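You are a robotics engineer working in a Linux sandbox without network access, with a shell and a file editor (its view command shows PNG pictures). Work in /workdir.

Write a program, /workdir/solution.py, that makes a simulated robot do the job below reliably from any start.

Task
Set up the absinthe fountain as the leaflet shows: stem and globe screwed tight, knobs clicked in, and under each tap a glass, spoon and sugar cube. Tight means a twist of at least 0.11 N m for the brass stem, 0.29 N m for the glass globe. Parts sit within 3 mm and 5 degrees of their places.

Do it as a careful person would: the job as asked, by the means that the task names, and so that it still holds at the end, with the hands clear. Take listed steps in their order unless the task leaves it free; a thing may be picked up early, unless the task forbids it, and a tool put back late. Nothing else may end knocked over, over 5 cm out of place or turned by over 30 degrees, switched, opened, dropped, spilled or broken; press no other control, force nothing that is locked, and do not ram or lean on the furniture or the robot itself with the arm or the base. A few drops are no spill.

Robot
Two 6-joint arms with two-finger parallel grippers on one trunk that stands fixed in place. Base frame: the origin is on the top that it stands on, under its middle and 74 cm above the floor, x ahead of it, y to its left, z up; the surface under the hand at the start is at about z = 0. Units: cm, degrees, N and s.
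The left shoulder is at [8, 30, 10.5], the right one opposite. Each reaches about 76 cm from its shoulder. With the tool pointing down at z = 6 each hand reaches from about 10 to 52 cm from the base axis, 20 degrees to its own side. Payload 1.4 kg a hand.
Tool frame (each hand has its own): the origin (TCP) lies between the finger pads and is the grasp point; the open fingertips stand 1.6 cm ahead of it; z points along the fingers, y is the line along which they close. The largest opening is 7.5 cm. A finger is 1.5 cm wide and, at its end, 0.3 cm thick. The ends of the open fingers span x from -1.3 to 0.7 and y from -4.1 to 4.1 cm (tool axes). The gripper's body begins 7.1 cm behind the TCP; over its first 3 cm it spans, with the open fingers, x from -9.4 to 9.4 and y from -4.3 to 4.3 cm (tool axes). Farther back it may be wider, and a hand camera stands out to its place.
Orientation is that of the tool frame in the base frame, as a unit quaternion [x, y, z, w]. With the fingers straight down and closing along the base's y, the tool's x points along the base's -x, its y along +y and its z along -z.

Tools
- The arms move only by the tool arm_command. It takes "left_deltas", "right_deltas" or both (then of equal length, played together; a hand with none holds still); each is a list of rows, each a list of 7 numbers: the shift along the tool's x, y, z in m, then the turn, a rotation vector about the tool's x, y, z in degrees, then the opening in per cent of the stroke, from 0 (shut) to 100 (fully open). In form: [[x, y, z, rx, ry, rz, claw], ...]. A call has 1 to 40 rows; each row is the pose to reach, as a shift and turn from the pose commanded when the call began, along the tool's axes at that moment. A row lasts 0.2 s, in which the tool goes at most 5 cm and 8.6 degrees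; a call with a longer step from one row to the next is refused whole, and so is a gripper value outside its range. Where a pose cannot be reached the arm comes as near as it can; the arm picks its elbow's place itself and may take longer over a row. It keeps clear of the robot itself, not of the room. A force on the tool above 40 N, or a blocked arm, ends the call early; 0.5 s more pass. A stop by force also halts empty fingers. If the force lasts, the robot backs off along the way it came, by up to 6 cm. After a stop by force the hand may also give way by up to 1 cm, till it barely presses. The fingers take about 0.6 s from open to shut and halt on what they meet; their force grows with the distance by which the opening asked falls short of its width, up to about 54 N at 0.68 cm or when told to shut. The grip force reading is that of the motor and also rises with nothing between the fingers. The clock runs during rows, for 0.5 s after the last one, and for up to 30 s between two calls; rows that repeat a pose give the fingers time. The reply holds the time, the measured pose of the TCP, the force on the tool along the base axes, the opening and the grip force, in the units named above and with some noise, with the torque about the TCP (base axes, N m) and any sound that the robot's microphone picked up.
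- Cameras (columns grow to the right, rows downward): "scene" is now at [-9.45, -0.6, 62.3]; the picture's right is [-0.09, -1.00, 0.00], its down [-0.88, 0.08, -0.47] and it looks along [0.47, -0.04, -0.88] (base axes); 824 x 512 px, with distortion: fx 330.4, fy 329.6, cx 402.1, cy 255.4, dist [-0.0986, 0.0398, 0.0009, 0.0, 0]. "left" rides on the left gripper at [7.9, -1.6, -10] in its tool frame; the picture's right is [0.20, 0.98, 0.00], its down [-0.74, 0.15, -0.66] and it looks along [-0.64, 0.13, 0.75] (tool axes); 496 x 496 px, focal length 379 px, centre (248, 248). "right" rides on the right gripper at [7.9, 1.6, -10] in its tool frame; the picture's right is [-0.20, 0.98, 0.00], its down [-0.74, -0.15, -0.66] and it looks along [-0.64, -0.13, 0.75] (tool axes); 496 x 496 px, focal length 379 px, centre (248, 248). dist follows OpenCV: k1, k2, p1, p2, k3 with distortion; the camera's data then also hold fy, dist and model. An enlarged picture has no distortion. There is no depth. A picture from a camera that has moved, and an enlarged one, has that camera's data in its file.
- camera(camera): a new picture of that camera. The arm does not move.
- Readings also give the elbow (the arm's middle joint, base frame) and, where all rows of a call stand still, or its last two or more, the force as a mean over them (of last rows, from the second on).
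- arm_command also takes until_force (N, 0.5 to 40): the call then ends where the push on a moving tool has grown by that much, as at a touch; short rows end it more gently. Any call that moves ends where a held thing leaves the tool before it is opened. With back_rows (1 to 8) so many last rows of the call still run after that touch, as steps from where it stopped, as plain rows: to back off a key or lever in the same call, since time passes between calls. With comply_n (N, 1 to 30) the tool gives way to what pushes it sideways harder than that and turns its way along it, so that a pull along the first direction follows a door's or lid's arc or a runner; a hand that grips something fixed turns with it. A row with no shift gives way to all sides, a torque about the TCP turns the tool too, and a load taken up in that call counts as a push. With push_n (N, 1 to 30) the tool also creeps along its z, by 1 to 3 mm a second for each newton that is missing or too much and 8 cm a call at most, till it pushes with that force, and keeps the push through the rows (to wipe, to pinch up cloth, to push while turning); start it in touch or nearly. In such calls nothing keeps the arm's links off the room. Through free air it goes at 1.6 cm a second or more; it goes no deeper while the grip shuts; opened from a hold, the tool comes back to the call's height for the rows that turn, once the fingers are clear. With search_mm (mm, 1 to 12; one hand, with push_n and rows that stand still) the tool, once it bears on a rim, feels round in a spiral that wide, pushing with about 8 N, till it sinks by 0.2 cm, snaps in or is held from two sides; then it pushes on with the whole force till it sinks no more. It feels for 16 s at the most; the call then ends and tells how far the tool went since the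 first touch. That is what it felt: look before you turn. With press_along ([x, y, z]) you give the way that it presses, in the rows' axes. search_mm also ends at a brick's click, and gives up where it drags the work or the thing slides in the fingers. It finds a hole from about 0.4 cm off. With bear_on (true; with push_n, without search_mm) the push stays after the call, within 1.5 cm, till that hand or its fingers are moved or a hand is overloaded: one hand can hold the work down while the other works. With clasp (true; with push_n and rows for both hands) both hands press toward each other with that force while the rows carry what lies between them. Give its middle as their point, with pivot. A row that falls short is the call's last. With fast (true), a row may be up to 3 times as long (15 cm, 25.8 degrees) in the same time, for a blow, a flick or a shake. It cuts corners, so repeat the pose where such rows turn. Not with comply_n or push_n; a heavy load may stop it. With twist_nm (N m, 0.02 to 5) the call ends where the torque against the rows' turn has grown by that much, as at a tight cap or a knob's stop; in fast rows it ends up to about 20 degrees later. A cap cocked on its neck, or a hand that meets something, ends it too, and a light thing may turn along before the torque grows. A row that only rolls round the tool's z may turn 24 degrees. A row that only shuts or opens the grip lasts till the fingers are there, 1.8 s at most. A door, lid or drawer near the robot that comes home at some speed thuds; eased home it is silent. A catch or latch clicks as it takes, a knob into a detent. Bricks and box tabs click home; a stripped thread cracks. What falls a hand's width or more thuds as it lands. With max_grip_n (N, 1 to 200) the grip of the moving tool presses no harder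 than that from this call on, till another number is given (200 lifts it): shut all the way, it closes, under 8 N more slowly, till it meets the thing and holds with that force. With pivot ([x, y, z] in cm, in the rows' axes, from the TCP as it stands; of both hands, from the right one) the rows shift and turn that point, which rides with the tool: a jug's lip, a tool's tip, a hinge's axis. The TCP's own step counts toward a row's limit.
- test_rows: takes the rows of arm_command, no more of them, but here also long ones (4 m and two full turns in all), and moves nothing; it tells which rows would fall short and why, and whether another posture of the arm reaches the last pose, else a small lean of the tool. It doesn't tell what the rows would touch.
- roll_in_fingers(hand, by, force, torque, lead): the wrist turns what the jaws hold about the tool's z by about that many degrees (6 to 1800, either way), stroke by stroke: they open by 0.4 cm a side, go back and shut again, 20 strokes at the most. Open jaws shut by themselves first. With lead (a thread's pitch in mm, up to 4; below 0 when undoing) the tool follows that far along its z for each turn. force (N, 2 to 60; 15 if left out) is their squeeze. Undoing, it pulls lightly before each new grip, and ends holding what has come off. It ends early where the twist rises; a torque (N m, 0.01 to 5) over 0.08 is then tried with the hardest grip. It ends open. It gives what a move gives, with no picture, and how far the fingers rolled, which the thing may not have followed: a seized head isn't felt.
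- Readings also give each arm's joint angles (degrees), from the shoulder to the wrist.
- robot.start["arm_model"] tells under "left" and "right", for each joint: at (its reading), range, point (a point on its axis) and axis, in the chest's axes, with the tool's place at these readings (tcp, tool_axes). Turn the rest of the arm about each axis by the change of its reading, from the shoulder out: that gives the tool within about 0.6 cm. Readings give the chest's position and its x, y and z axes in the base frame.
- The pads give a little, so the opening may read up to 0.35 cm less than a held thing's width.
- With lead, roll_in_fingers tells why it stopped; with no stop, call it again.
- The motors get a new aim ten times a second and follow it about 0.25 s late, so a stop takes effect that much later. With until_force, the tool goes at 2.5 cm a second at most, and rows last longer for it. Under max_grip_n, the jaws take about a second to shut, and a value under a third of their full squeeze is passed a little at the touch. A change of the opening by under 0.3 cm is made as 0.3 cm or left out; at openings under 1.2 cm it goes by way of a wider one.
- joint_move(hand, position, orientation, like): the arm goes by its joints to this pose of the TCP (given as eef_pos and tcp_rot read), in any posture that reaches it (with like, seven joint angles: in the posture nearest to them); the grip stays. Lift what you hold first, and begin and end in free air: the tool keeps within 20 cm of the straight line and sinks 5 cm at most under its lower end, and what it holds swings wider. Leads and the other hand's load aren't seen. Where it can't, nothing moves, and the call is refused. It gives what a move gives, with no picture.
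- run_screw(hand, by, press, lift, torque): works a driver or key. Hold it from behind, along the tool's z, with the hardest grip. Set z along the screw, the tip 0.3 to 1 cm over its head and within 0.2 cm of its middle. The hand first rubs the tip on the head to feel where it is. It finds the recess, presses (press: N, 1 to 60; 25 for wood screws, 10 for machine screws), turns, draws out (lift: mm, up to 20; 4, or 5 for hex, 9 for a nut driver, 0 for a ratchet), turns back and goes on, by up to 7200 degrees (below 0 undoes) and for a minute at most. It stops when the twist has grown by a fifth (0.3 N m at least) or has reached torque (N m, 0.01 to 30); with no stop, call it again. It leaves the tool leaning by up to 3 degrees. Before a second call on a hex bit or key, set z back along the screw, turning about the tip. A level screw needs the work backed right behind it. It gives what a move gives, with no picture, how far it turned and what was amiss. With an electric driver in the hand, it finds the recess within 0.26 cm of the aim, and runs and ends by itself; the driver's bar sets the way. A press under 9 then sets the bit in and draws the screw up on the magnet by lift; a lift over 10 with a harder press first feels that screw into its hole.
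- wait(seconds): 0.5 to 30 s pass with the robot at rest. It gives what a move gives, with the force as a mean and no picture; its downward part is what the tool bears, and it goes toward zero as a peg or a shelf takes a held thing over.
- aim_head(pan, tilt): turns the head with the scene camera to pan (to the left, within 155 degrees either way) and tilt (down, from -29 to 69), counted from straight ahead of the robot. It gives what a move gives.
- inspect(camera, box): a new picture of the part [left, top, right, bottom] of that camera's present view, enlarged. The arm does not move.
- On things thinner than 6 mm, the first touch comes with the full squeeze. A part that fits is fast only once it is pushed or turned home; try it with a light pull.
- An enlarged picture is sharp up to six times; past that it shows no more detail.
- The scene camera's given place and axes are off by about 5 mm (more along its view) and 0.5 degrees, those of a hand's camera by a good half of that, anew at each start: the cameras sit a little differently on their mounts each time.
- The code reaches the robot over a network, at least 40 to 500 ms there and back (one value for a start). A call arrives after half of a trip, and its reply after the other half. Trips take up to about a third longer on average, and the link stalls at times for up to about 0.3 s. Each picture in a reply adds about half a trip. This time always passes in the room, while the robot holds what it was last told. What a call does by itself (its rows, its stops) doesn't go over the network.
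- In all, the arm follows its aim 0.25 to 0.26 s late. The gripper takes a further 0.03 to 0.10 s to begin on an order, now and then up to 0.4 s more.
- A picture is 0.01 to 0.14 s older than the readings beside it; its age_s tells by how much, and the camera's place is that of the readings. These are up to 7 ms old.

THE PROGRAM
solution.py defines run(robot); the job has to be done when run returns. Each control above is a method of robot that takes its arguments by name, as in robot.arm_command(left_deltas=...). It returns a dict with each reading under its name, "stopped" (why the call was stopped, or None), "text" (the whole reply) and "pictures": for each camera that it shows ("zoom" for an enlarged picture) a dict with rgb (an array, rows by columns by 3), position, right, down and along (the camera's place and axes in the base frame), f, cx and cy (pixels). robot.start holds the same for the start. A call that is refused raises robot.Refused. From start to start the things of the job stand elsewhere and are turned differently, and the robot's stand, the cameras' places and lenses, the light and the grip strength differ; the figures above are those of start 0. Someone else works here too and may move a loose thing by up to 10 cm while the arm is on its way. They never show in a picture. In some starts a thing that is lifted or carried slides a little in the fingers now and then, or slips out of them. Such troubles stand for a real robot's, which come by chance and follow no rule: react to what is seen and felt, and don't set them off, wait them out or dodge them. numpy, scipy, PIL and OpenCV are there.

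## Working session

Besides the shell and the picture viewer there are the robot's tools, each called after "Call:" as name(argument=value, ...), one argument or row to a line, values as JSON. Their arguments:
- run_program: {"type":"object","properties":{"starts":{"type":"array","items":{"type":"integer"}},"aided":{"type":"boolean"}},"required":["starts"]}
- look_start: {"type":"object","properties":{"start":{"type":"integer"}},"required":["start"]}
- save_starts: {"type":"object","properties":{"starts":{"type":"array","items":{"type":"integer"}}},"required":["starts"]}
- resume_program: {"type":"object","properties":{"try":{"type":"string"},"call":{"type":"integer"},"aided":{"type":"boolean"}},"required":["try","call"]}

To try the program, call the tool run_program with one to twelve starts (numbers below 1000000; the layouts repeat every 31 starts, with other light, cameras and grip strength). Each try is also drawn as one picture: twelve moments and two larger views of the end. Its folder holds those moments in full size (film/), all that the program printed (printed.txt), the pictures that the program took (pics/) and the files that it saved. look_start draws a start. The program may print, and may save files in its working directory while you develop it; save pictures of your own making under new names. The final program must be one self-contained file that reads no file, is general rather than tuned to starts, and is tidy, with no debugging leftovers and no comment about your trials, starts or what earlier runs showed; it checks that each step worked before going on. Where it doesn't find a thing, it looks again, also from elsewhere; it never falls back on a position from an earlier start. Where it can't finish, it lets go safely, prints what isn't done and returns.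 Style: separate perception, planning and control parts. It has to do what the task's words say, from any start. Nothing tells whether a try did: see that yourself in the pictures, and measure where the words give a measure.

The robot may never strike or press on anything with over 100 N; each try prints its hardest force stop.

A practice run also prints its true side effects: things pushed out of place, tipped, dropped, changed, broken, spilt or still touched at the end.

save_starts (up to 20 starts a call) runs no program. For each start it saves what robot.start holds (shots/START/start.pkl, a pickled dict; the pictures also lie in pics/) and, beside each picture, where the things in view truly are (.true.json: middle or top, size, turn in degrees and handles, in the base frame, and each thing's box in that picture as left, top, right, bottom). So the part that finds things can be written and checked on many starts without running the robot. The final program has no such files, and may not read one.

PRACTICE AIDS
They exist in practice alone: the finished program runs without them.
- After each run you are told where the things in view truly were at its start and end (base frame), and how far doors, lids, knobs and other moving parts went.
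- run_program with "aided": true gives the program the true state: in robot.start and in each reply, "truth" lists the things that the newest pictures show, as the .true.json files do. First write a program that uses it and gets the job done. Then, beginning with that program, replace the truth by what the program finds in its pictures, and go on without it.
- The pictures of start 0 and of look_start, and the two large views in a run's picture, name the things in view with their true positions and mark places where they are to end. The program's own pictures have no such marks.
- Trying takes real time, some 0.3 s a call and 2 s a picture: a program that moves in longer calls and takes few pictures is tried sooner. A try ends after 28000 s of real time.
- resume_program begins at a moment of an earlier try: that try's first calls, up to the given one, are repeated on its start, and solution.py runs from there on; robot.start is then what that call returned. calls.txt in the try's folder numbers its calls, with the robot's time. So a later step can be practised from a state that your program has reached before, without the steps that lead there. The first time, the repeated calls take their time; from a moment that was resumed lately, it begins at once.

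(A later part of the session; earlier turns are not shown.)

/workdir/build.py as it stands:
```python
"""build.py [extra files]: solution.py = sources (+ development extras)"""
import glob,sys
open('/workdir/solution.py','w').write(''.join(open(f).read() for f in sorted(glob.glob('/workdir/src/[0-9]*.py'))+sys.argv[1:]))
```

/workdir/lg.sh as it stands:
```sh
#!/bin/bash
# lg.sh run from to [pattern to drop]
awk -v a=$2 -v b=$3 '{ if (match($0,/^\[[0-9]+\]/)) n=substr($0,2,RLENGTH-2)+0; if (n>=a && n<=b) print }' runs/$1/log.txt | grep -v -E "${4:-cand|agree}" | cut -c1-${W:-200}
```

```bash
cd /workdir && W=150 ./lg.sh 066_start134 585 662 'revise|agree|fit ' | head -70; W=170 ./lg.sh 066_start134 688 817 'revise|agree' | grep -v "fit 0.[0-9]s globe" | tail -70
```

```text
[585]
        REVIEW
        stem [-0.03  0.01  0.01]0.3
        glass [-0.01 -0.01 -0.01]0.1
        glass [-0.01  0.01 -0.01]0.2
        spoon [0.03 0.06 0.01]0.2
        spoon [ 0.02 -0.07  0.03]0.1
        cube [-0.02  0.07  0.  ]0.3
        cube [ 0.12 -0.08  0.01]0.2
        crossarm [0.   0.04 0.05]1.0
        knob [ 0.01 -0.07  0.09]0.0
[585] == PLACE knob cpu 188
[587]    cand globe 0.42 [25.1 36.4  5.6]
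[587] park left
[587] take knob[ 24.7 -17.4   0.9] right tilt 72 at [-1.2  0.   3.1]
[587] reach knob[ 24.7 -17.4   0.9] right tilt 72 at [-1.2  0.   3.1] 
[596]    width 1.65
[599] carry right goal[31.   9.7 17.3]
[601] pin_in right goal[31.   9.7 17.3] 
[601] line_up right goal[31.   9.7 17.3] 1.70  0.05
[622] lower right goal[30.9  9.7 17.4] 1.20
[627] lower right goal[30.9  9.7 17.4] 0.70
[628] lower right goal[30.9  9.7 17.4] 0.20
[630] let_go right
[632] click knob[30.8  9.7 19.4] 
[632] park right
[633] reach knob[30.8  9.7 19.4] left tilt 24 at [0.3 0.6 5.6] 
[642]       ease F [0.6, -1.4, 10.2] M [0.03, -0.01, 0.0] tcp [29.88 10.03 22.52] yaw 65.5
[643]       ease F [-0.6, 0.7, 11.7] M [0.01, -0.01, -0.01] tcp [29.78 10.03 22.43] yaw 65.5
[644] NOTE ['heard: snap']
[644]       ease F [0.4, -0.3, 15.0] M [0.01, -0.05, 0.04] tcp [29.79 10.04 22.29] yaw 65.6
[645]       ease F [-0.8, 0.7, 1.2] M [0.02, 0.06, 0.0] tcp [30.1  10.08 22.59] yaw 65.7
[646]       ease F [2.7, -2.0, 3.0] M [0.05, 0.09, -0.02] tcp [30.11 10.08 22.61] yaw 65.7
[647] let_go left
[651] examine cube
[651] close_views cube[31.  12.1 13.2] 
[651] park right
[657]   -> True [0.1  2.05] None
[657] examine crossarm
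[657] close_views crossarm[31.6  2.2 17.8] 
[657] park right
[722] screw globe[31.7  2.2 25. ] 0.50 
[722] park left
[722] reach globe[31.7  2.2 25. ] right tilt 64 at [-0.3  0.  10.6] 
[725]    fit 0.7s base 0.00/0.00 mv 0.01,0.0; stem 0.00/0.00 mv 0.00,0.0; crossarm 0.64/0.00 mv 0.01,0.2; globe 0.68/0.63 mv 0.16,0.1; tool [-0.15  0.11  0.01 -0.14 -0.03
[729]    width 5.18
[733]    width 5.18
[737]    width 5.18
[741]    width 5.18
[745]    width 5.18
[749]    width 5.18
[753]    width 5.18
[757]    width 5.18
[761]    width 5.18
[765]    width 5.18
[769]    width 5.18
[773]    width 5.15
[777]    width 5.15
[778] stopped: stopped in row 4 (right hand): the torque grew by the amount asked; the commanded pose is now the measured one
[781]    width 5.12
[781] tighten globe[31.7  2.2 25.2] right tilt 64 at [-0.3  0.  10.6]  0.50
[782]       ease F [-0.3, 1.4, 5.6] M [-0.06, -0.23, -0.09] tcp [31.77  1.98 30.25] yaw -175.2
[783]       ease F [-0.7, 0.8, 6.6] M [-0.04, -0.08, 0.06] tcp [31.78  1.97 30.25] yaw -175.2
[784]       ease F [-0.4, 1.6, 5.8] M [0.02, -0.21, 0.12] tcp [31.8   1.98 30.24] yaw -175.4
[785]       ease F [-0.5, 1.8, 5.8] M [0.0, -0.29, 0.07] tcp [31.79  1.97 30.24] yaw -175.5
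[786]       ease F [-1.0, 0.3, 5.3] M [-0.01, -0.33, 0.11] tcp [31.82  1.96 30.23] yaw -175.7
[787]       ease F [-1.2, 1.6, 6.4] M [-0.03, -0.33, 0.11] tcp [31.82  1.94 30.19] yaw -176.1
[788]       ease F [-1.3, 1.1, 5.1] M [0.01, -0.28, 0.14] tcp [31.82  1.95 30.19] yaw -176.8
[789]       ease F [-2.2, 0.2, 4.9] M [0.1, -0.47, 0.15] tcp [31.86  1.97 30.18] yaw -177.6
[790]       ease F [-1.7, 1.2, 6.0] M [-0.05, -0.39, 0.15] tcp [31.86  1.95 30.19] yaw -178.6
[791]       ease F [-1.6, 1.8, 6.6] M [-0.03, -0.41, 0.15] tcp [31.9   1.94 30.23] yaw -179.6
[792]       ease F [-1.5, 1.9, 5.1] M [-0.03, -0.41, 0.16] tcp [31.9   1.94 30.23] yaw 179.1
[793]       ease F [-3.0, 2.9, 6.3] M [-0.02, -0.44, 0.17] tcp [31.94  1.93 30.23] yaw 177.7
[794]       ease F [-3.3, 3.8, 5.6] M [-0.07, -0.41, 0.17] tcp [31.93  1.92 30.24] yaw 176.1
[795]       ease F [-5.1, 3.1, 5.2] M [-0.05, -0.44, 0.19] tcp [31.94  1.92 30.2 ] yaw 173.9
[796]       ease F [-3.0, 3.4, 6.4] M [-0.07, -0.37, 0.3] tcp [32.04  1.94 30.24] yaw 171.5
[797]       ease F [-4.5, 1.7, 3.1] M [-0.02, -0.47, 0.46] tcp [31.99  1.93 30.22] yaw 169.1
[798]       ease F [-1.7, 2.1, 6.8] M [-0.03, -0.35, 0.54] tcp [32.1   1.92 30.26] yaw 166.5
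[799]       ease F [-2.8, 4.8, 5.9] M [-0.16, -0.42, 0.55] tcp [32.06  1.9  30.26] yaw 164.1
[800]       ease F [0.2, 1.7, 0.7] M [-0.03, 0.02, 0.16] tcp [31.71  2.03 30.4 ] yaw 164.7
[800] let_go right
[804]    fit 1.9s base 0.83/0.00 mv 0.05,0.1; stem 0.57/0.00 mv 0.07,0.1; glass 0.66/0.00 mv 0.07,0.1; glass 0.61/0.00 mv 0.06,0.1; spoon 0.72/0.00 mv 0.14,0.1; spoon 0.6
[804] examine spoon
[804] close_views spoon[28.7 11.9 12.3] 
[804] park right
[807]    fit 1.4s base 0.78 mv 0.00,0.1; stem 0.53 mv 0.02,0.1; glass 0.67 mv 0.02,0.1; glass 0.52 mv 0.01,0.1; spoon 0.46 mv 0.02,0.1; cube 0.43 mv 0.02,0.4; cube 0.61 m
[810]    fit 0.9s base 0.85 mv 0.00,0.1; stem 0.60 mv 0.02,0.0; glass 0.00 mv 0.01,0.1; glass 0.50 mv 0.01,0.1; spoon 0.00 mv 0.02,0.1; cube 0.00 mv 0.02,0.1; cube 0.51 m
[811]    fit 1.9s base 0.77/0.79 mv 0.00,0.0; stem 0.63/0.67 mv 0.04,0.0; glass 0.00/0.00 mv 0.00,0.0; glass 0.65/0.57 mv 0.00,0.0; spoon 0.00/0.00 mv 0.01,0.0; cube 0.00
[811]   -> False [0.26 2.6 ] None
[811] examine cube
[811] close_views cube[31.1 12.1 13.2] 
[811] park right
[813]    fit 1.2s base 0.80 mv 0.00,0.0; stem 0.56 mv 0.03,0.1; glass 0.64 mv 0.00,0.0; glass 0.58 mv 0.00,0.0; spoon 0.51 mv 0.02,0.1; spoon 0.61 mv 0.02,0.1; cube 0.00 
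[816]    fit 1.2s base 0.83 mv 0.00,0.0; stem 0.61 mv 0.00,0.0; glass 0.00 mv 0.01,0.0; glass 0.55 mv 0.01,0.0; spoon 0.00 mv 0.01,0.0; spoon 0.66 mv 0.01,0.1; cube 0.00 
[817]    fit 1.2s base 0.85/0.70 mv 0.00,0.0; stem 0.00/0.00 mv 0.00,0.0; glass 0.00/0.00 mv 0.00,0.0; glass 0.77/0.75 mv 0.01,0.0; spoon 0.00/0.00 mv 0.00,0.0; spoon 0.6
[817]   -> False [0.27 2.29] None
[817]
        REVIEW
        stem [ 0.01  0.02 -0.03]0.4
        glass [ 0.02 -0.01 -0.01]0.2
        glass [-0.01  0.03 -0.  ]0.2
        spoon [ 0.08 -0.07  0.03]0.3
        spoon! [ 0.06 -0.25  0.04]2.5
        cube [ 0.02 -0.08  0.01]2.4
        cube! [ 0.06 -0.26  0.01]2.3
        crossarm [-0.01  0.02  0.01]1.0
        knob [-0.01 -0.1   0.07]0.0
        knob [-0.01  0.14  0.03]0.1
        globe [ 0.    0.   -0.02]0.1
[817] == PLACE spoon cpu 245
[817] park left
```

```bash
cd /workdir && python build.py exp/hj.py && df -h /workdir | tail -1
```

```text
/dev/vda        252G   23G   59G  28% /
```

Call:
run_program(
  starts=[107,108,109,110,111,112,113,114,115,116],
)

```text
start 107: the program did not end by itself; ended at 37 s after 20 calls; force stops 0; side effects: none; picture: runs/067_start107/film.png
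truly, at the start (base frame, cm): marble base middle [33.5, 4.1, 2.6], turned -91.0 degrees; brass crossarm middle [34.0, -27.8, 1.5], turned 174.0 degrees; brass lid middle [14.8, 14.4, 1.9], turned -39.0 degrees; absinthe glass middle [30.0, 24.5, 5.0], turned 116.0 degrees; slotted spoon middle [44.2, -6.2, 1.7], turned 3.0 degrees; sugar cube middle [47.9, 14.8, 1.2], turned -94.0 degrees; slotted spoon middle [50.0, -5.9, 1.7], turned 3.0 degrees; sugar cube middle [48.0, 10.4, 1.2], turned -84.0 degrees; brass stem middle [14.2, 0.2, 1.5], turned -109.0 degrees; green tap knob middle [53.9, -23.2, 0.9], turned 47.0 degrees; glass globe middle [40.6, 26.7, 5.6], turned 85.0 degrees; small wooden block middle [40.5, -21.5, 1.0], turned 0.0 degrees; sugar dish middle [48.0, 12.6, 0.4], turned -89.0 degrees; spoon rest middle [47.0, -4.7, 0.8], turned -87.0 degrees; cocktail pick middle [33.5, 61.0, 6.9], turned 90.0 degrees; pick block middle [33.5, 61.0, 1.3], turned 0.0 degrees
truly, at the end (base frame, cm): marble base middle [33.5, 4.1, 2.6], turned -91.0 degrees; brass crossarm middle [34.0, -27.8, 1.5], turned 174.0 degrees; brass lid middle [14.8, 14.4, 1.9], turned -39.0 degrees; absinthe glass middle [30.0, 24.5, 5.0], turned 116.0 degrees; slotted spoon middle [44.2, -6.2, 1.7], turned 3.0 degrees; sugar cube middle [47.9, 14.8, 1.2], turned -94.0 degrees; absinthe glass middle [19.6, 39.5, 5.0], turned -111.0 degrees; slotted spoon middle [50.0, -5.9, 1.7], turned 3.0 degrees; sugar cube middle [48.0, 10.4, 1.2], turned -84.0 degrees; brass stem middle [14.2, 0.2, 1.5], turned -109.0 degrees; green tap knob middle [15.0, -34.4, 0.9], turned -58.0 degrees; green tap knob middle [53.9, -23.2, 0.9], turned 47.0 degrees; glass globe middle [40.6, 26.7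, 5.6], turned 85.0 degrees

start 108: the program ran to its end; ended at 2018 s after 779 calls; force stops 0; side effects: none; picture: runs/067_start108/film.png
truly, at the start (base frame, cm): marble base middle [31.8, -10.1, 2.6], turned -90.0 degrees; brass crossarm middle [19.0, -47.5, 1.5], turned 125.0 degrees; brass lid middle [19.5, 24.0, 1.9], turned -152.0 degrees; absinthe glass middle [33.9, 38.5, 5.0], turned -70.0 degrees; slotted spoon middle [42.4, -15.7, 1.7], turned 7.0 degrees; sugar cube middle [46.0, 6.9, 1.2], turned -95.0 degrees; absinthe glass middle [12.3, 0.7, 5.0], turned -62.0 degrees; slotted spoon middle [48.1, -14.9, 1.7], turned 7.0 degrees; sugar cube middle [46.0, 2.5, 1.2], turned -85.0 degrees; brass stem middle [17.6, -15.2, 1.5], turned 59.0 degrees; green tap knob middle [38.5, -44.9, 0.9], turned -1.0 degrees; green tap knob middle [23.5, -30.5, 0.9], turned -157.0 degrees; glass globe middle [36.0, 19.4, 5.6], turned -164.0 degrees; small wooden block middle [40.5, -31.5, 1.0], turned 0.0 degrees; spoon rest middle [45.1, -14.0, 0.8], turned -83.0 degrees; pick block middle [33.5, 51.0, 1.3], turned 0.0 degrees
truly, at the end (base frame, cm): marble base middle [31.8, -10.1, 2.6], turned -90.0 degrees; brass crossarm middle [31.8, -10.1, 17.7], turned -90.0 degrees; brass lid middle [31.8, -10.1, 31.5], turned 173.0 degrees; absinthe glass middle [31.9, -0.3, 7.1], turned 168.0 degrees; slotted spoon middle [29.5, -0.2, 12.3], turned -90.0 degrees; sugar cube middle [31.7, -19.9, 13.2], turned 179.0 degrees; absinthe glass middle [31.7, -19.8, 7.1], turned -139.0 degrees; slotted spoon middle [29.3, -19.9, 12.3], turned -90.0 degrees; sugar cube middle [31.7, -0.3, 13.2], turned -91.0 degrees; brass stem middle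 [31.8, -10.1, 12.2], turned -140.0 degrees; green tap knob middle [31.9, -2.6, 19.0], turned -148.0 degrees; green tap knob middle [31.8, -17.6, 19.0], turned -130.0 degrees; glass globe middle [31.8, -10.1, 24.8], turned 155.0 degrees
stem@159 Setback: the glass is not where it was
[181]   ^ at fill>insert>bring>take>reach
[181] look again ['glass']
[191] still missing []
glass@225 glass@266 spoon@300 spoon@334 cube@366 cube@412 crossarm@451 knob@501 knob@610 globe@734 lid@777 The fountain is set up.

END calls 779 real 2091s cpu 272s sim None

start 109: the program ran to its end; ended at 2168 s after 774 calls; force stops 0; side effects: none; picture: runs/067_start109/film.png
truly, at the start (base frame, cm): marble base middle [24.5, -9.2, 2.6], turned -21.0 degrees; brass crossarm middle [45.9, -61.5, 1.5], turned 168.0 degrees; brass lid middle [41.7, 12.9, 1.9], turned 82.0 degrees; absinthe glass middle [31.0, 8.1, 5.0], turned -74.0 degrees; slotted spoon middle [42.4, -28.7, 1.7], turned -12.0 degrees; sugar cube middle [47.1, -9.5, 1.2], turned -88.0 degrees; absinthe glass middle [7.6, 8.3, 5.0], turned 159.0 degrees; slotted spoon middle [48.1, -30.0, 1.7], turned -12.0 degrees; sugar cube middle [47.7, -13.9, 1.2], turned -78.0 degrees; brass stem middle [23.2, -30.2, 1.5], turned -60.0 degrees; green tap knob middle [50.4, -41.8, 0.9], turned 19.0 degrees; glass globe middle [54.2, 12.8, 5.6], turned -110.0 degrees; spoon rest middle [45.5, -28.0, 0.8], turned -102.0 degrees; cocktail pick middle [41.5, 41.0, 6.9], turned 90.0 degrees; cocktail pick middle [37.5, 41.0, 6.9], turned 90.0 degrees; cocktail pick middle [33.5, 41.0, 6.9], turned 90.0 degrees
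truly, at the end (base frame, cm): marble base middle [24.5, -9.4, 2.6], turned -21.0 degrees; brass crossarm middle [24.5, -9.4, 17.7], turned -22.0 degrees; brass lid middle [24.5, -9.5, 31.5], turned 46.0 degrees; absinthe glass middle [33.7, -12.9, 7.1], turned -112.0 degrees; slotted spoon middle [16.2, -3.7, 12.3], turned 159.0 degrees; sugar cube middle [15.3, -5.9, 13.2], turned -111.0 degrees; absinthe glass middle [15.3, -5.9, 7.1], turned -156.0 degrees; slotted spoon middle [34.5, -10.5, 12.3], turned 159.0 degrees; sugar cube middle [33.5, -12.8, 13.2], turned -110.0 degrees; brass stem middle [24.5, -9.4, 12.2], turned -116.0 degrees; green tap knob middle [31.5, -12.2, 19.0], turned -127.0 degrees; green tap knob middle [17.6, -6.6, 19.0], turned -69.0 degrees; glass globe middle [24.5, -9.4, 24.8], turned 179.0 degrees
stem@158 glass@206 glass@248 spoon@282 spoon@320 cube@361 Setback: the cube is not where it was
[366]   ^ at fill>insert>bring>take>reach
[366] look again ['cube']
[378] still missing []
cube@417 [460] examine glass
[466]   -> True [0.13 0.07] None
[466] examine spoon
[472]   -> True [0.13 0.33] None
crossarm@472 knob@519 knob@575 [703] examine glass
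[710]   -> True [0.11 0.2 ] None
[710] examine spoon
[717]   -> True [0.16 0.32] None
globe@717 [744] examine glass
[751]   -> True [0.11 0.21] None
[751] examine spoon
[758]   -> True [0.15 0.35] None
lid@758 [760] examine glass
[766]   -> True [0.11 0.2 ] None
[766] examine spoon
[773]   -> True [0.14 0.37] None
The fountain is set up.

END calls 774 real 2044s cpu 256s sim 2168.2

start 110: the program ran to its end; ended at 2045 s after 814 calls; force stops 0; side effects: none; picture: runs/067_start110/film.png
truly, at the start (base frame, cm): marble base middle [33.0, -30.7, 2.6], turned -91.0 degrees; brass crossarm middle [17.1, -58.2, 1.5], turned 3.0 degrees; brass lid middle [35.7, 2.0, 1.9], turned -173.0 degrees; absinthe glass middle [19.7, -39.0, 5.0], turned -89.0 degrees; slotted spoon middle [43.5, -37.9, 1.7], turned -3.0 degrees; sugar cube middle [47.8, -20.4, 1.2], turned -98.0 degrees; absinthe glass middle [12.6, -18.3, 5.0], turned 86.0 degrees; slotted spoon middle [49.3, -38.2, 1.7], turned -3.0 degrees; sugar cube middle [47.6, -24.8, 1.2], turned -88.0 degrees; brass stem middle [53.6, -60.9, 1.5], turned -177.0 degrees; green tap knob middle [26.7, -49.2, 0.9], turned -59.0 degrees; green tap knob middle [51.4, -49.4, 0.9], turned -51.0 degrees; glass globe middle [24.4, -6.8, 5.6], turned -165.0 degrees; cocktail pick middle [37.5, 31.0, 6.9], turned 90.0 degrees; cocktail pick middle [41.5, 31.0, 6.9], turned 90.0 degrees; cocktail pick middle [33.5, 31.0, 6.9], turned 90.0 degrees
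truly, at the end (base frame, cm): marble base middle [33.0, -30.7, 2.6], turned -91.0 degrees; brass crossarm middle [33.0, -30.7, 17.7], turned 89.0 degrees; brass lid middle [33.1, -30.7, 31.5], turned 139.0 degrees; absinthe glass middle [33.0, -21.0, 7.1], turned 20.0 degrees; slotted spoon middle [30.5, -40.5, 12.3], turned -91.0 degrees; sugar cube middle [33.2, -20.9, 13.2], turned 179.0 degrees; absinthe glass middle [32.9, -40.4, 7.1], turned 27.0 degrees; slotted spoon middle [30.6, -20.7, 12.3], turned -92.0 degrees; sugar cube middle [32.9, -40.4, 13.2], turned 179.0 degrees; brass stem middle [33.0, -30.7, 12.2], turned 146.0 degrees; green tap knob middle [33.2, -23.2, 19.0], turned -133.0 degrees; green tap knob middle [32.8, -38.2, 19.0], turned -142.0 degrees; glass globe middle [33.0, -30.7, 24.8], turned 113.0 degrees
stem@187 glass@219 glass@260 spoon@292 [325] examine spoon
[331]   -> False [0.38 0.37] None
Setback: the spoon is not quite in its place
[331]   ^ at fill
spoon@357 cube@396 cube@436 crossarm@479 knob@559 knob@642 globe@770 lid@812 The fountain is set up.

END calls 814 real 2225s cpu 320s sim None

start 111: the program ran to its end; ended at 2125 s after 747 calls; force stops 1, the hardest at 40 N; side effects: none; picture: runs/067_start111/film.png
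truly, at the start (base frame, cm): marble base middle [26.7, -1.3, 2.6], turned -88.0 degrees; brass crossarm middle [34.1, -47.7, 1.5], turned 81.0 degrees; brass lid middle [34.8, 22.3, 1.9], turned 22.0 degrees; absinthe glass middle [13.5, 7.4, 5.0], turned -46.0 degrees; slotted spoon middle [39.5, -14.8, 1.7], turned -4.0 degrees; sugar cube middle [40.6, 6.5, 1.2], turned -102.0 degrees; absinthe glass middle [21.4, 22.5, 5.0], turned 85.0 degrees; slotted spoon middle [45.3, -15.2, 1.7], turned -4.0 degrees; sugar cube middle [40.0, 2.2, 1.2], turned -92.0 degrees; brass stem middle [12.6, -10.4, 1.5], turned 61.0 degrees; green tap knob middle [44.0, -31.8, 0.9], turned 52.0 degrees; green tap knob middle [14.8, -28.8, 0.9], turned -60.0 degrees; glass globe middle [45.2, 30.1, 5.6], turned -87.0 degrees; small wooden block middle [35.5, -26.5, 1.0], turned 0.0 degrees; spoon rest middle [42.5, -13.7, 0.8], turned -94.0 degrees; sugar dish middle [40.3, 4.4, 0.4], turned -97.0 degrees
truly, at the end (base frame, cm): marble base middle [26.6, -1.4, 2.6], turned -88.0 degrees; brass crossarm middle [26.7, -1.4, 17.7], turned -87.0 degrees; brass lid middle [26.8, -1.4, 31.5], turned -21.0 degrees; absinthe glass middle [27.0, -11.2, 7.1], turned -104.0 degrees; slotted spoon middle [24.6, -11.2, 12.3], turned -88.0 degrees; sugar cube middle [26.9, -11.2, 13.2], turned -178.0 degrees; absinthe glass middle [26.3, 8.4, 7.1], turned 97.0 degrees; slotted spoon middle [23.8, 8.3, 12.3], turned -88.0 degrees; sugar cube middle [26.3, 8.3, 13.2], turned -88.0 degrees; brass stem middle [26.6, -1.4, 12.2], turned -139.0 degrees; green tap knob middle [26.3, 6.1, 19.0], turned -117.0 degrees; green tap knob middle [27.0, -8.9, 19.0], turned -163.0 degrees; glass globe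 middle [26.6, -1.4, 24.8], turned -175.0 degrees
Setback: the right arm met something
[62]   ^ at fill>stage>bring>take>shut_on>grip>_rows>rows
stem@174 glass@207 glass@252 spoon@288 spoon@324 cube@368 cube@399 crossarm@444 knob@512 [573] examine crossarm
[579]   -> False [0.09 1.71] None
knob@579 crossarm@595 globe@706 lid@738 [740] examine stem
[746]   -> True [0.04 0.43] None
The fountain is set up.

END calls 747 real 2212s cpu 317s sim 2125.2

start 112: the program ran to its end; ended at 1967 s after 773 calls; force stops 0; side effects: none; picture: runs/067_start112/film.png
truly, at the start (base frame, cm): marble base middle [32.6, -16.2, 2.6], turned -96.0 degrees; brass crossarm middle [19.8, -46.0, 1.5], turned 12.0 degrees; brass lid middle [34.2, 22.6, 1.9], turned 47.0 degrees; absinthe glass middle [16.6, -10.0, 5.0], turned -134.0 degrees; slotted spoon middle [43.2, -30.9, 1.7], turned -2.0 degrees; sugar cube middle [47.1, -11.1, 1.2], turned -98.0 degrees; absinthe glass middle [15.4, 2.5, 5.0], turned -177.0 degrees; slotted spoon middle [49.0, -31.1, 1.7], turned -2.0 degrees; sugar cube middle [46.8, -15.5, 1.2], turned -88.0 degrees; brass stem middle [15.8, -24.5, 1.5], turned -74.0 degrees; green tap knob middle [22.9, -35.1, 0.9], turned 6.0 degrees; green tap knob middle [27.5, -35.9, 0.9], turned -117.0 degrees; glass globe middle [37.6, 7.1, 5.6], turned 12.0 degrees; spoon rest middle [46.1, -29.7, 0.8], turned -92.0 degrees; cocktail pick middle [41.5, 41.0, 6.9], turned 90.0 degrees; cocktail pick middle [37.5, 41.0, 6.9], turned 90.0 degrees
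truly, at the end (base frame, cm): marble base middle [32.6, -16.2, 2.6], turned -96.0 degrees; brass crossarm middle [32.6, -16.2, 17.7], turned 84.0 degrees; brass lid middle [32.7, -16.2, 31.5], turned 0.0 degrees; absinthe glass middle [33.5, -6.5, 7.1], turned -94.0 degrees; slotted spoon middle [34.0, -26.0, 12.3], turned 84.0 degrees; sugar cube middle [33.6, -6.4, 13.2], turned -95.0 degrees; absinthe glass middle [31.6, -25.8, 7.1], turned 117.0 degrees; slotted spoon middle [36.0, -6.6, 12.3], turned 84.0 degrees; sugar cube middle [31.6, -25.9, 13.2], turned 174.0 degrees; brass stem middle [32.6, -16.2, 12.2], turned -125.0 degrees; green tap knob middle [33.3, -8.7, 19.0], turned -134.0 degrees; green tap knob middle [31.8, -23.7, 19.0], turned -127.0 degrees; glass globe middle [32.6, -16.2, 24.8], turned -38.0 degrees
stem@180 glass@217 glass@271 spoon@304 spoon@337 cube@373 cube@402 crossarm@442 knob@536 [587] examine crossarm
[594]   -> False [0.07 2.27] None
knob@594 crossarm@614 globe@729 lid@764 [766] examine cube
[772]   -> True [0.09 0.57] None
The fountain is set up.

END calls 773 real 2227s cpu 312s sim 1966.7

start 113: the program ran to its end; ended at 2459 s after 839 calls; force stops 0; side effects: none; picture: runs/067_start113/film.png
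truly, at the start (base frame, cm): marble base middle [27.2, 3.2, 2.6], turned 89.0 degrees; brass crossarm middle [25.0, -34.8, 1.5], turned 85.0 degrees; brass lid middle [29.1, 29.1, 1.9], turned -178.0 degrees; absinthe glass middle [13.4, 16.2, 5.0], turned 134.0 degrees; slotted spoon middle [43.1, -8.5, 1.7], turned -20.0 degrees; sugar cube middle [48.7, 12.7, 1.2], turned -111.0 degrees; absinthe glass middle [40.7, 21.6, 5.0], turned 169.0 degrees; slotted spoon middle [48.5, -10.5, 1.7], turned -20.0 degrees; sugar cube middle [47.5, 8.5, 1.2], turned -101.0 degrees; brass stem middle [45.7, -34.3, 1.5], turned 120.0 degrees; green tap knob middle [43.6, 2.2, 0.9], turned 106.0 degrees; green tap knob middle [55.8, -22.7, 0.9], turned -55.0 degrees; glass globe middle [48.6, 34.7, 5.6], turned -120.0 degrees; small wooden block middle [40.5, -21.5, 1.0], turned 0.0 degrees; sugar dish middle [48.1, 10.6, 0.4], turned -106.0 degrees; spoon rest middle [46.2, -8.2, 0.8], turned -110.0 degrees
truly, at the end (base frame, cm): marble base middle [23.0, -0.3, 2.6], turned 96.0 degrees; brass crossarm middle [23.0, -0.3, 17.7], turned -83.0 degrees; brass lid middle [23.0, -0.3, 31.5], turned 173.0 degrees; absinthe glass middle [24.0, -10.1, 7.1], turned 111.0 degrees; slotted spoon middle [21.7, -10.2, 12.3], turned -84.0 degrees; sugar cube middle [22.0, 9.5, 13.2], turned -174.0 degrees; absinthe glass middle [22.1, 9.5, 7.1], turned 103.0 degrees; slotted spoon middle [19.5, 9.2, 12.3], turned -84.0 degrees; sugar cube middle [23.9, -10.0, 13.2], turned -84.0 degrees; brass stem middle [23.0, -0.3, 12.2], turned -74.0 degrees; green tap knob middle [23.9, -7.7, 19.0], turned -81.0 degrees; green tap knob middle [22.1, 7.2, 19.0], turned 107.0 degrees; glass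 globe middle [23.0, -0.3, 24.8], turned 139.0 degrees
Setback: the base is not where it was
[77]   ^ at fill>insert>line_up>look_in_hand>confirm
stem@189 glass@218 glass@255 spoon@298 spoon@337 cube@367 [409] examine cube
[416]   -> False [0.21 0.61] None
Setback: the cube is not quite in its place
[416]   ^ at fill
cube@443 crossarm@486 knob@581 [643] examine crossarm
[649]   -> False [0.04 1.28] None
knob@649 crossarm@668 [788] examine stem
[795]   -> True [0.04 0.24] None
globe@795 [823] examine stem
[830]   -> True [0.02 0.27] None
lid@830 [832] examine stem
[838]   -> True [0.03 0.3 ] None
The fountain is set up.

END calls 839 real 2477s cpu 418s sim 2458.7

start 114: the program ran to its end; ended at 2173 s after 834 calls; force stops 0; side effects: none; picture: runs/067_start114/film.png
truly, at the start (base frame, cm): marble base middle [27.8, -17.8, 2.6], turned -118.0 degrees; brass crossarm middle [38.0, -56.1, 1.5], turned -4.0 degrees; brass lid middle [39.4, 12.8, 1.9], turned 160.0 degrees; absinthe glass middle [22.2, 4.5, 5.0], turned 163.0 degrees; slotted spoon middle [43.1, -28.4, 1.7], turned 0.0 degrees; sugar cube middle [45.4, -12.0, 1.2], turned -93.0 degrees; absinthe glass middle [12.2, 13.0, 5.0], turned 72.0 degrees; slotted spoon middle [48.9, -28.4, 1.7], turned 0.0 degrees; sugar cube middle [45.6, -16.4, 1.2], turned -83.0 degrees; brass stem middle [52.1, -45.0, 1.5], turned 89.0 degrees; green tap knob middle [30.8, -36.4, 0.9], turned 48.0 degrees; green tap knob middle [23.0, -36.4, 0.9], turned 47.0 degrees; glass globe middle [51.2, 13.4, 5.6], turned 83.0 degrees; spoon rest middle [46.0, -27.1, 0.8], turned -90.0 degrees; cocktail pick middle [41.5, 41.0, 6.9], turned 90.0 degrees; cocktail pick middle [37.5, 41.0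, 6.9], turned 90.0 degrees
truly, at the end (base frame, cm): marble base middle [27.8, -17.7, 2.6], turned -118.0 degrees; brass crossarm middle [27.8, -17.7, 17.7], turned 62.0 degrees; brass lid middle [27.8, -17.7, 31.5], turned 147.0 degrees; absinthe glass middle [23.3, -26.4, 7.1], turned 162.0 degrees; slotted spoon middle [25.4, -27.5, 12.3], turned 62.0 degrees; sugar cube middle [32.4, -9.0, 13.2], turned -119.0 degrees; absinthe glass middle [32.4, -9.1, 7.1], turned 14.0 degrees; slotted spoon middle [34.5, -10.3, 12.3], turned 62.0 degrees; sugar cube middle [23.2, -26.3, 13.2], turned -27.0 degrees; brass stem middle [27.8, -17.7, 12.2], turned -76.0 degrees; green tap knob middle [24.3, -24.3, 19.0], turned 132.0 degrees; green tap knob middle [31.4, -11.1, 19.0], turned -149.0 degrees; glass globe middle [27.8, -17.7, 24.8], turned 8.0 degrees
Setback: the stem is not where it was
[62]   ^ at fill>insert>bring>take>reach
[62] look again ['stem']
[73] still missing []
stem@195 glass@232 glass@279 spoon@307 spoon@345 cube@383 cube@416 crossarm@456 knob@567 [640] examine crossarm
[647]   -> False [0.07 4.61] None
knob@647 crossarm@673 globe@796 lid@832 The fountain is set up.

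END calls 834 real 2315s cpu 348s sim None

start 115: the program ran to its end; ended at 2053 s after 784 calls; force stops 0; side effects: none; picture: runs/067_start115/film.png
truly, at the start (base frame, cm): marble base middle [32.1, -3.6, 2.6], turned -88.0 degrees; brass crossarm middle [23.7, -48.2, 1.5], turned 89.0 degrees; brass lid middle [30.1, 23.3, 1.9], turned -113.0 degrees; absinthe glass middle [20.4, -8.1, 5.0], turned -142.0 degrees; slotted spoon middle [43.6, -12.1, 1.7], turned -5.0 degrees; sugar cube middle [45.0, 9.2, 1.2], turned -88.0 degrees; absinthe glass middle [29.5, 39.6, 5.0], turned -130.0 degrees; slotted spoon middle [49.4, -12.6, 1.7], turned -5.0 degrees; sugar cube middle [45.6, 4.8, 1.2], turned -78.0 degrees; brass stem middle [14.9, 1.2, 1.5], turned -101.0 degrees; green tap knob middle [29.0, -24.4, 0.9], turned -14.0 degrees; green tap knob middle [10.4, -12.1, 0.9], turned -92.0 degrees; glass globe middle [17.9, 20.0, 5.6], turned 20.0 degrees; small wooden block middle [40.5, -26.5, 1.0], turned 0.0 degrees; spoon rest middle [46.6, -11.0, 0.8], turned -95.0 degrees; sugar dish middle [45.3, 7.0, 0.4], turned -83.0 degrees
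truly, at the end (base frame, cm): marble base middle [32.1, -3.6, 2.6], turned -88.0 degrees; brass crossarm middle [32.0, -3.6, 17.7], turned -90.0 degrees; brass lid middle [32.1, -3.6, 31.5], turned -125.0 degrees; absinthe glass middle [32.3, -13.4, 7.1], turned 172.0 degrees; slotted spoon middle [29.9, -13.4, 12.3], turned -88.0 degrees; sugar cube middle [31.7, 6.1, 13.2], turned -89.0 degrees; absinthe glass middle [31.7, 6.1, 7.1], turned 133.0 degrees; slotted spoon middle [29.3, 6.2, 12.3], turned -88.0 degrees; sugar cube middle [32.2, -13.4, 13.2], turned -179.0 degrees; brass stem middle [32.1, -3.6, 12.2], turned -67.0 degrees; green tap knob middle [32.0, 3.9, 19.0], turned -144.0 degrees; green tap knob middle [32.0, -11.1, 19.0], turned -98.0 degrees; glass globe middle [32.1, -3.6, 24.8], turned -46.0 degrees
stem@175 glass@211 glass@252 [286] examine glass
[293]   -> True [0.16 0.1 ] None
spoon@294 spoon@326 cube@360 cube@395 crossarm@438 knob@497 [567] examine crossarm
[573]   -> False [0.06 2.57] None
knob@573 [599] examine cube
[605]   -> True [0.19 0.56] None
crossarm@605 [730] examine cube
[736]   -> True [0.19 0.69] None
globe@736 lid@782 The fountain is set up.

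END calls 784 real 2132s cpu 290s sim None

start 116: the program did not end by itself; ended at 39 s after 17 calls; force stops 0; side effects: none; picture: runs/067_start116/film.png
truly, at the start (base frame, cm): marble base middle [26.9, -19.6, 2.6], turned -75.0 degrees; brass lid middle [40.2, 19.2, 1.9], turned -41.0 degrees; absinthe glass middle [23.2, 3.2, 5.0], turned -101.0 degrees; slotted spoon middle [42.8, -27.4, 1.7], turned 4.0 degrees; sugar cube middle [44.3, -10.4, 1.2], turned -85.0 degrees; absinthe glass middle [19.0, 20.5, 5.0], turned -69.0 degrees; slotted spoon middle [48.6, -27.0, 1.7], turned 4.0 degrees; sugar cube middle [45.1, -14.7, 1.2], turned -75.0 degrees; brass stem middle [50.0, -44.4, 1.5], turned 75.0 degrees; green tap knob middle [20.5, -58.7, 0.9], turned 152.0 degrees; green tap knob middle [31.1, -41.8, 0.9], turned 83.0 degrees; glass globe middle [34.3, 3.5, 5.6], turned 72.0 degrees; spoon rest middle [45.6, -25.9, 0.8], turned -86.0 degrees; cocktail pick middle [37.5, 41.0, 6.9], turned 90.0 degrees; cocktail pick middle [41.5, 41.0, 6.9], turned 90.0 degrees; cocktail pick middle [33.5, 41.0, 6.9], turned 90.0 degrees
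truly, at the end (base frame, cm): marble base middle [26.9, -19.6, 2.6], turned -75.0 degrees; brass crossarm middle [45.7, -57.8, 1.5], turned -5.0 degrees; brass lid middle [40.2, 19.2, 1.9], turned -41.0 degrees; absinthe glass middle [23.2, 3.2, 5.0], turned -101.0 degrees; slotted spoon middle [42.8, -27.4, 1.7], turned 4.0 degrees; sugar cube middle [44.3, -10.4, 1.2], turned -85.0 degrees; absinthe glass middle [19.0, 20.5, 5.0], turned -69.0 degrees; slotted spoon middle [48.6, -27.0, 1.7], turned 4.0 degrees; sugar cube middle [45.1, -14.7, 1.2], turned -75.0 degrees; brass stem middle [50.0, -44.4, 1.5], turned 75.0 degrees; green tap knob middle [20.5, -58.7, 0.9], turned 152.0 degrees; green tap knob middle [31.1, -41.8, 0.9], turned 83.0 degrees; glass globe middle [34.3, 3.5, 5.6], turned 72.0 degrees
```

```bash
cd /workdir; for s in 107 116; do echo == $s; ls runs/067_start$s; cat runs/067_start$s/printed.txt | tail; tail -5 runs/067_start$s/log.txt; tail -4 runs/067_start$s/calls.txt; done; free -g; nproc; dmesg 2>/dev/null | tail -5
```

```text
== 107
calls.txt
ck
film
film.png
fits
log.txt
moves.pkl
pics
printed.txt
solution.py
[15]    cand globe 0.15 [  4.2 -22.6   5.6]
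[16]    cand glass 0.72 [30.5 24.7  5. ]
[17]    cand glass 0.69 [20.  39.6  5. ]
[18]    cand stem 0.92 [14.7  0.3  1.5]
[19]    cand crossarm 0.90 [ 34.7 -27.7   1.5]
17 31.6 s inspect
18 33.9 s inspect
19 35.6 s inspect
20 36.6 s inspect
== 116
calls.txt
ck
film
film.png
fits
log.txt
moves.pkl
pics
printed.txt
solution.py
[13]    cand globe 0.20 [  5.4 -23.2   5.6]
[14]    cand globe 0.10 [ 24.6 -25.8   7.7]
[15]    cand globe 0.19 [ 40.7 -11.6   5.6]
[16]    cand glass 0.67 [18.7 21.   5. ]
[17]    cand glass 0.70 [22.8  3.5  5. ]
14 34.2 s inspect
15 35.7 s inspect
16 37.6 s inspect
17 38.3 s inspect
               total        used        free      shared  buff/cache   available
Mem:               3           0           2           0           0           3
Swap:              0           0           0
2
```

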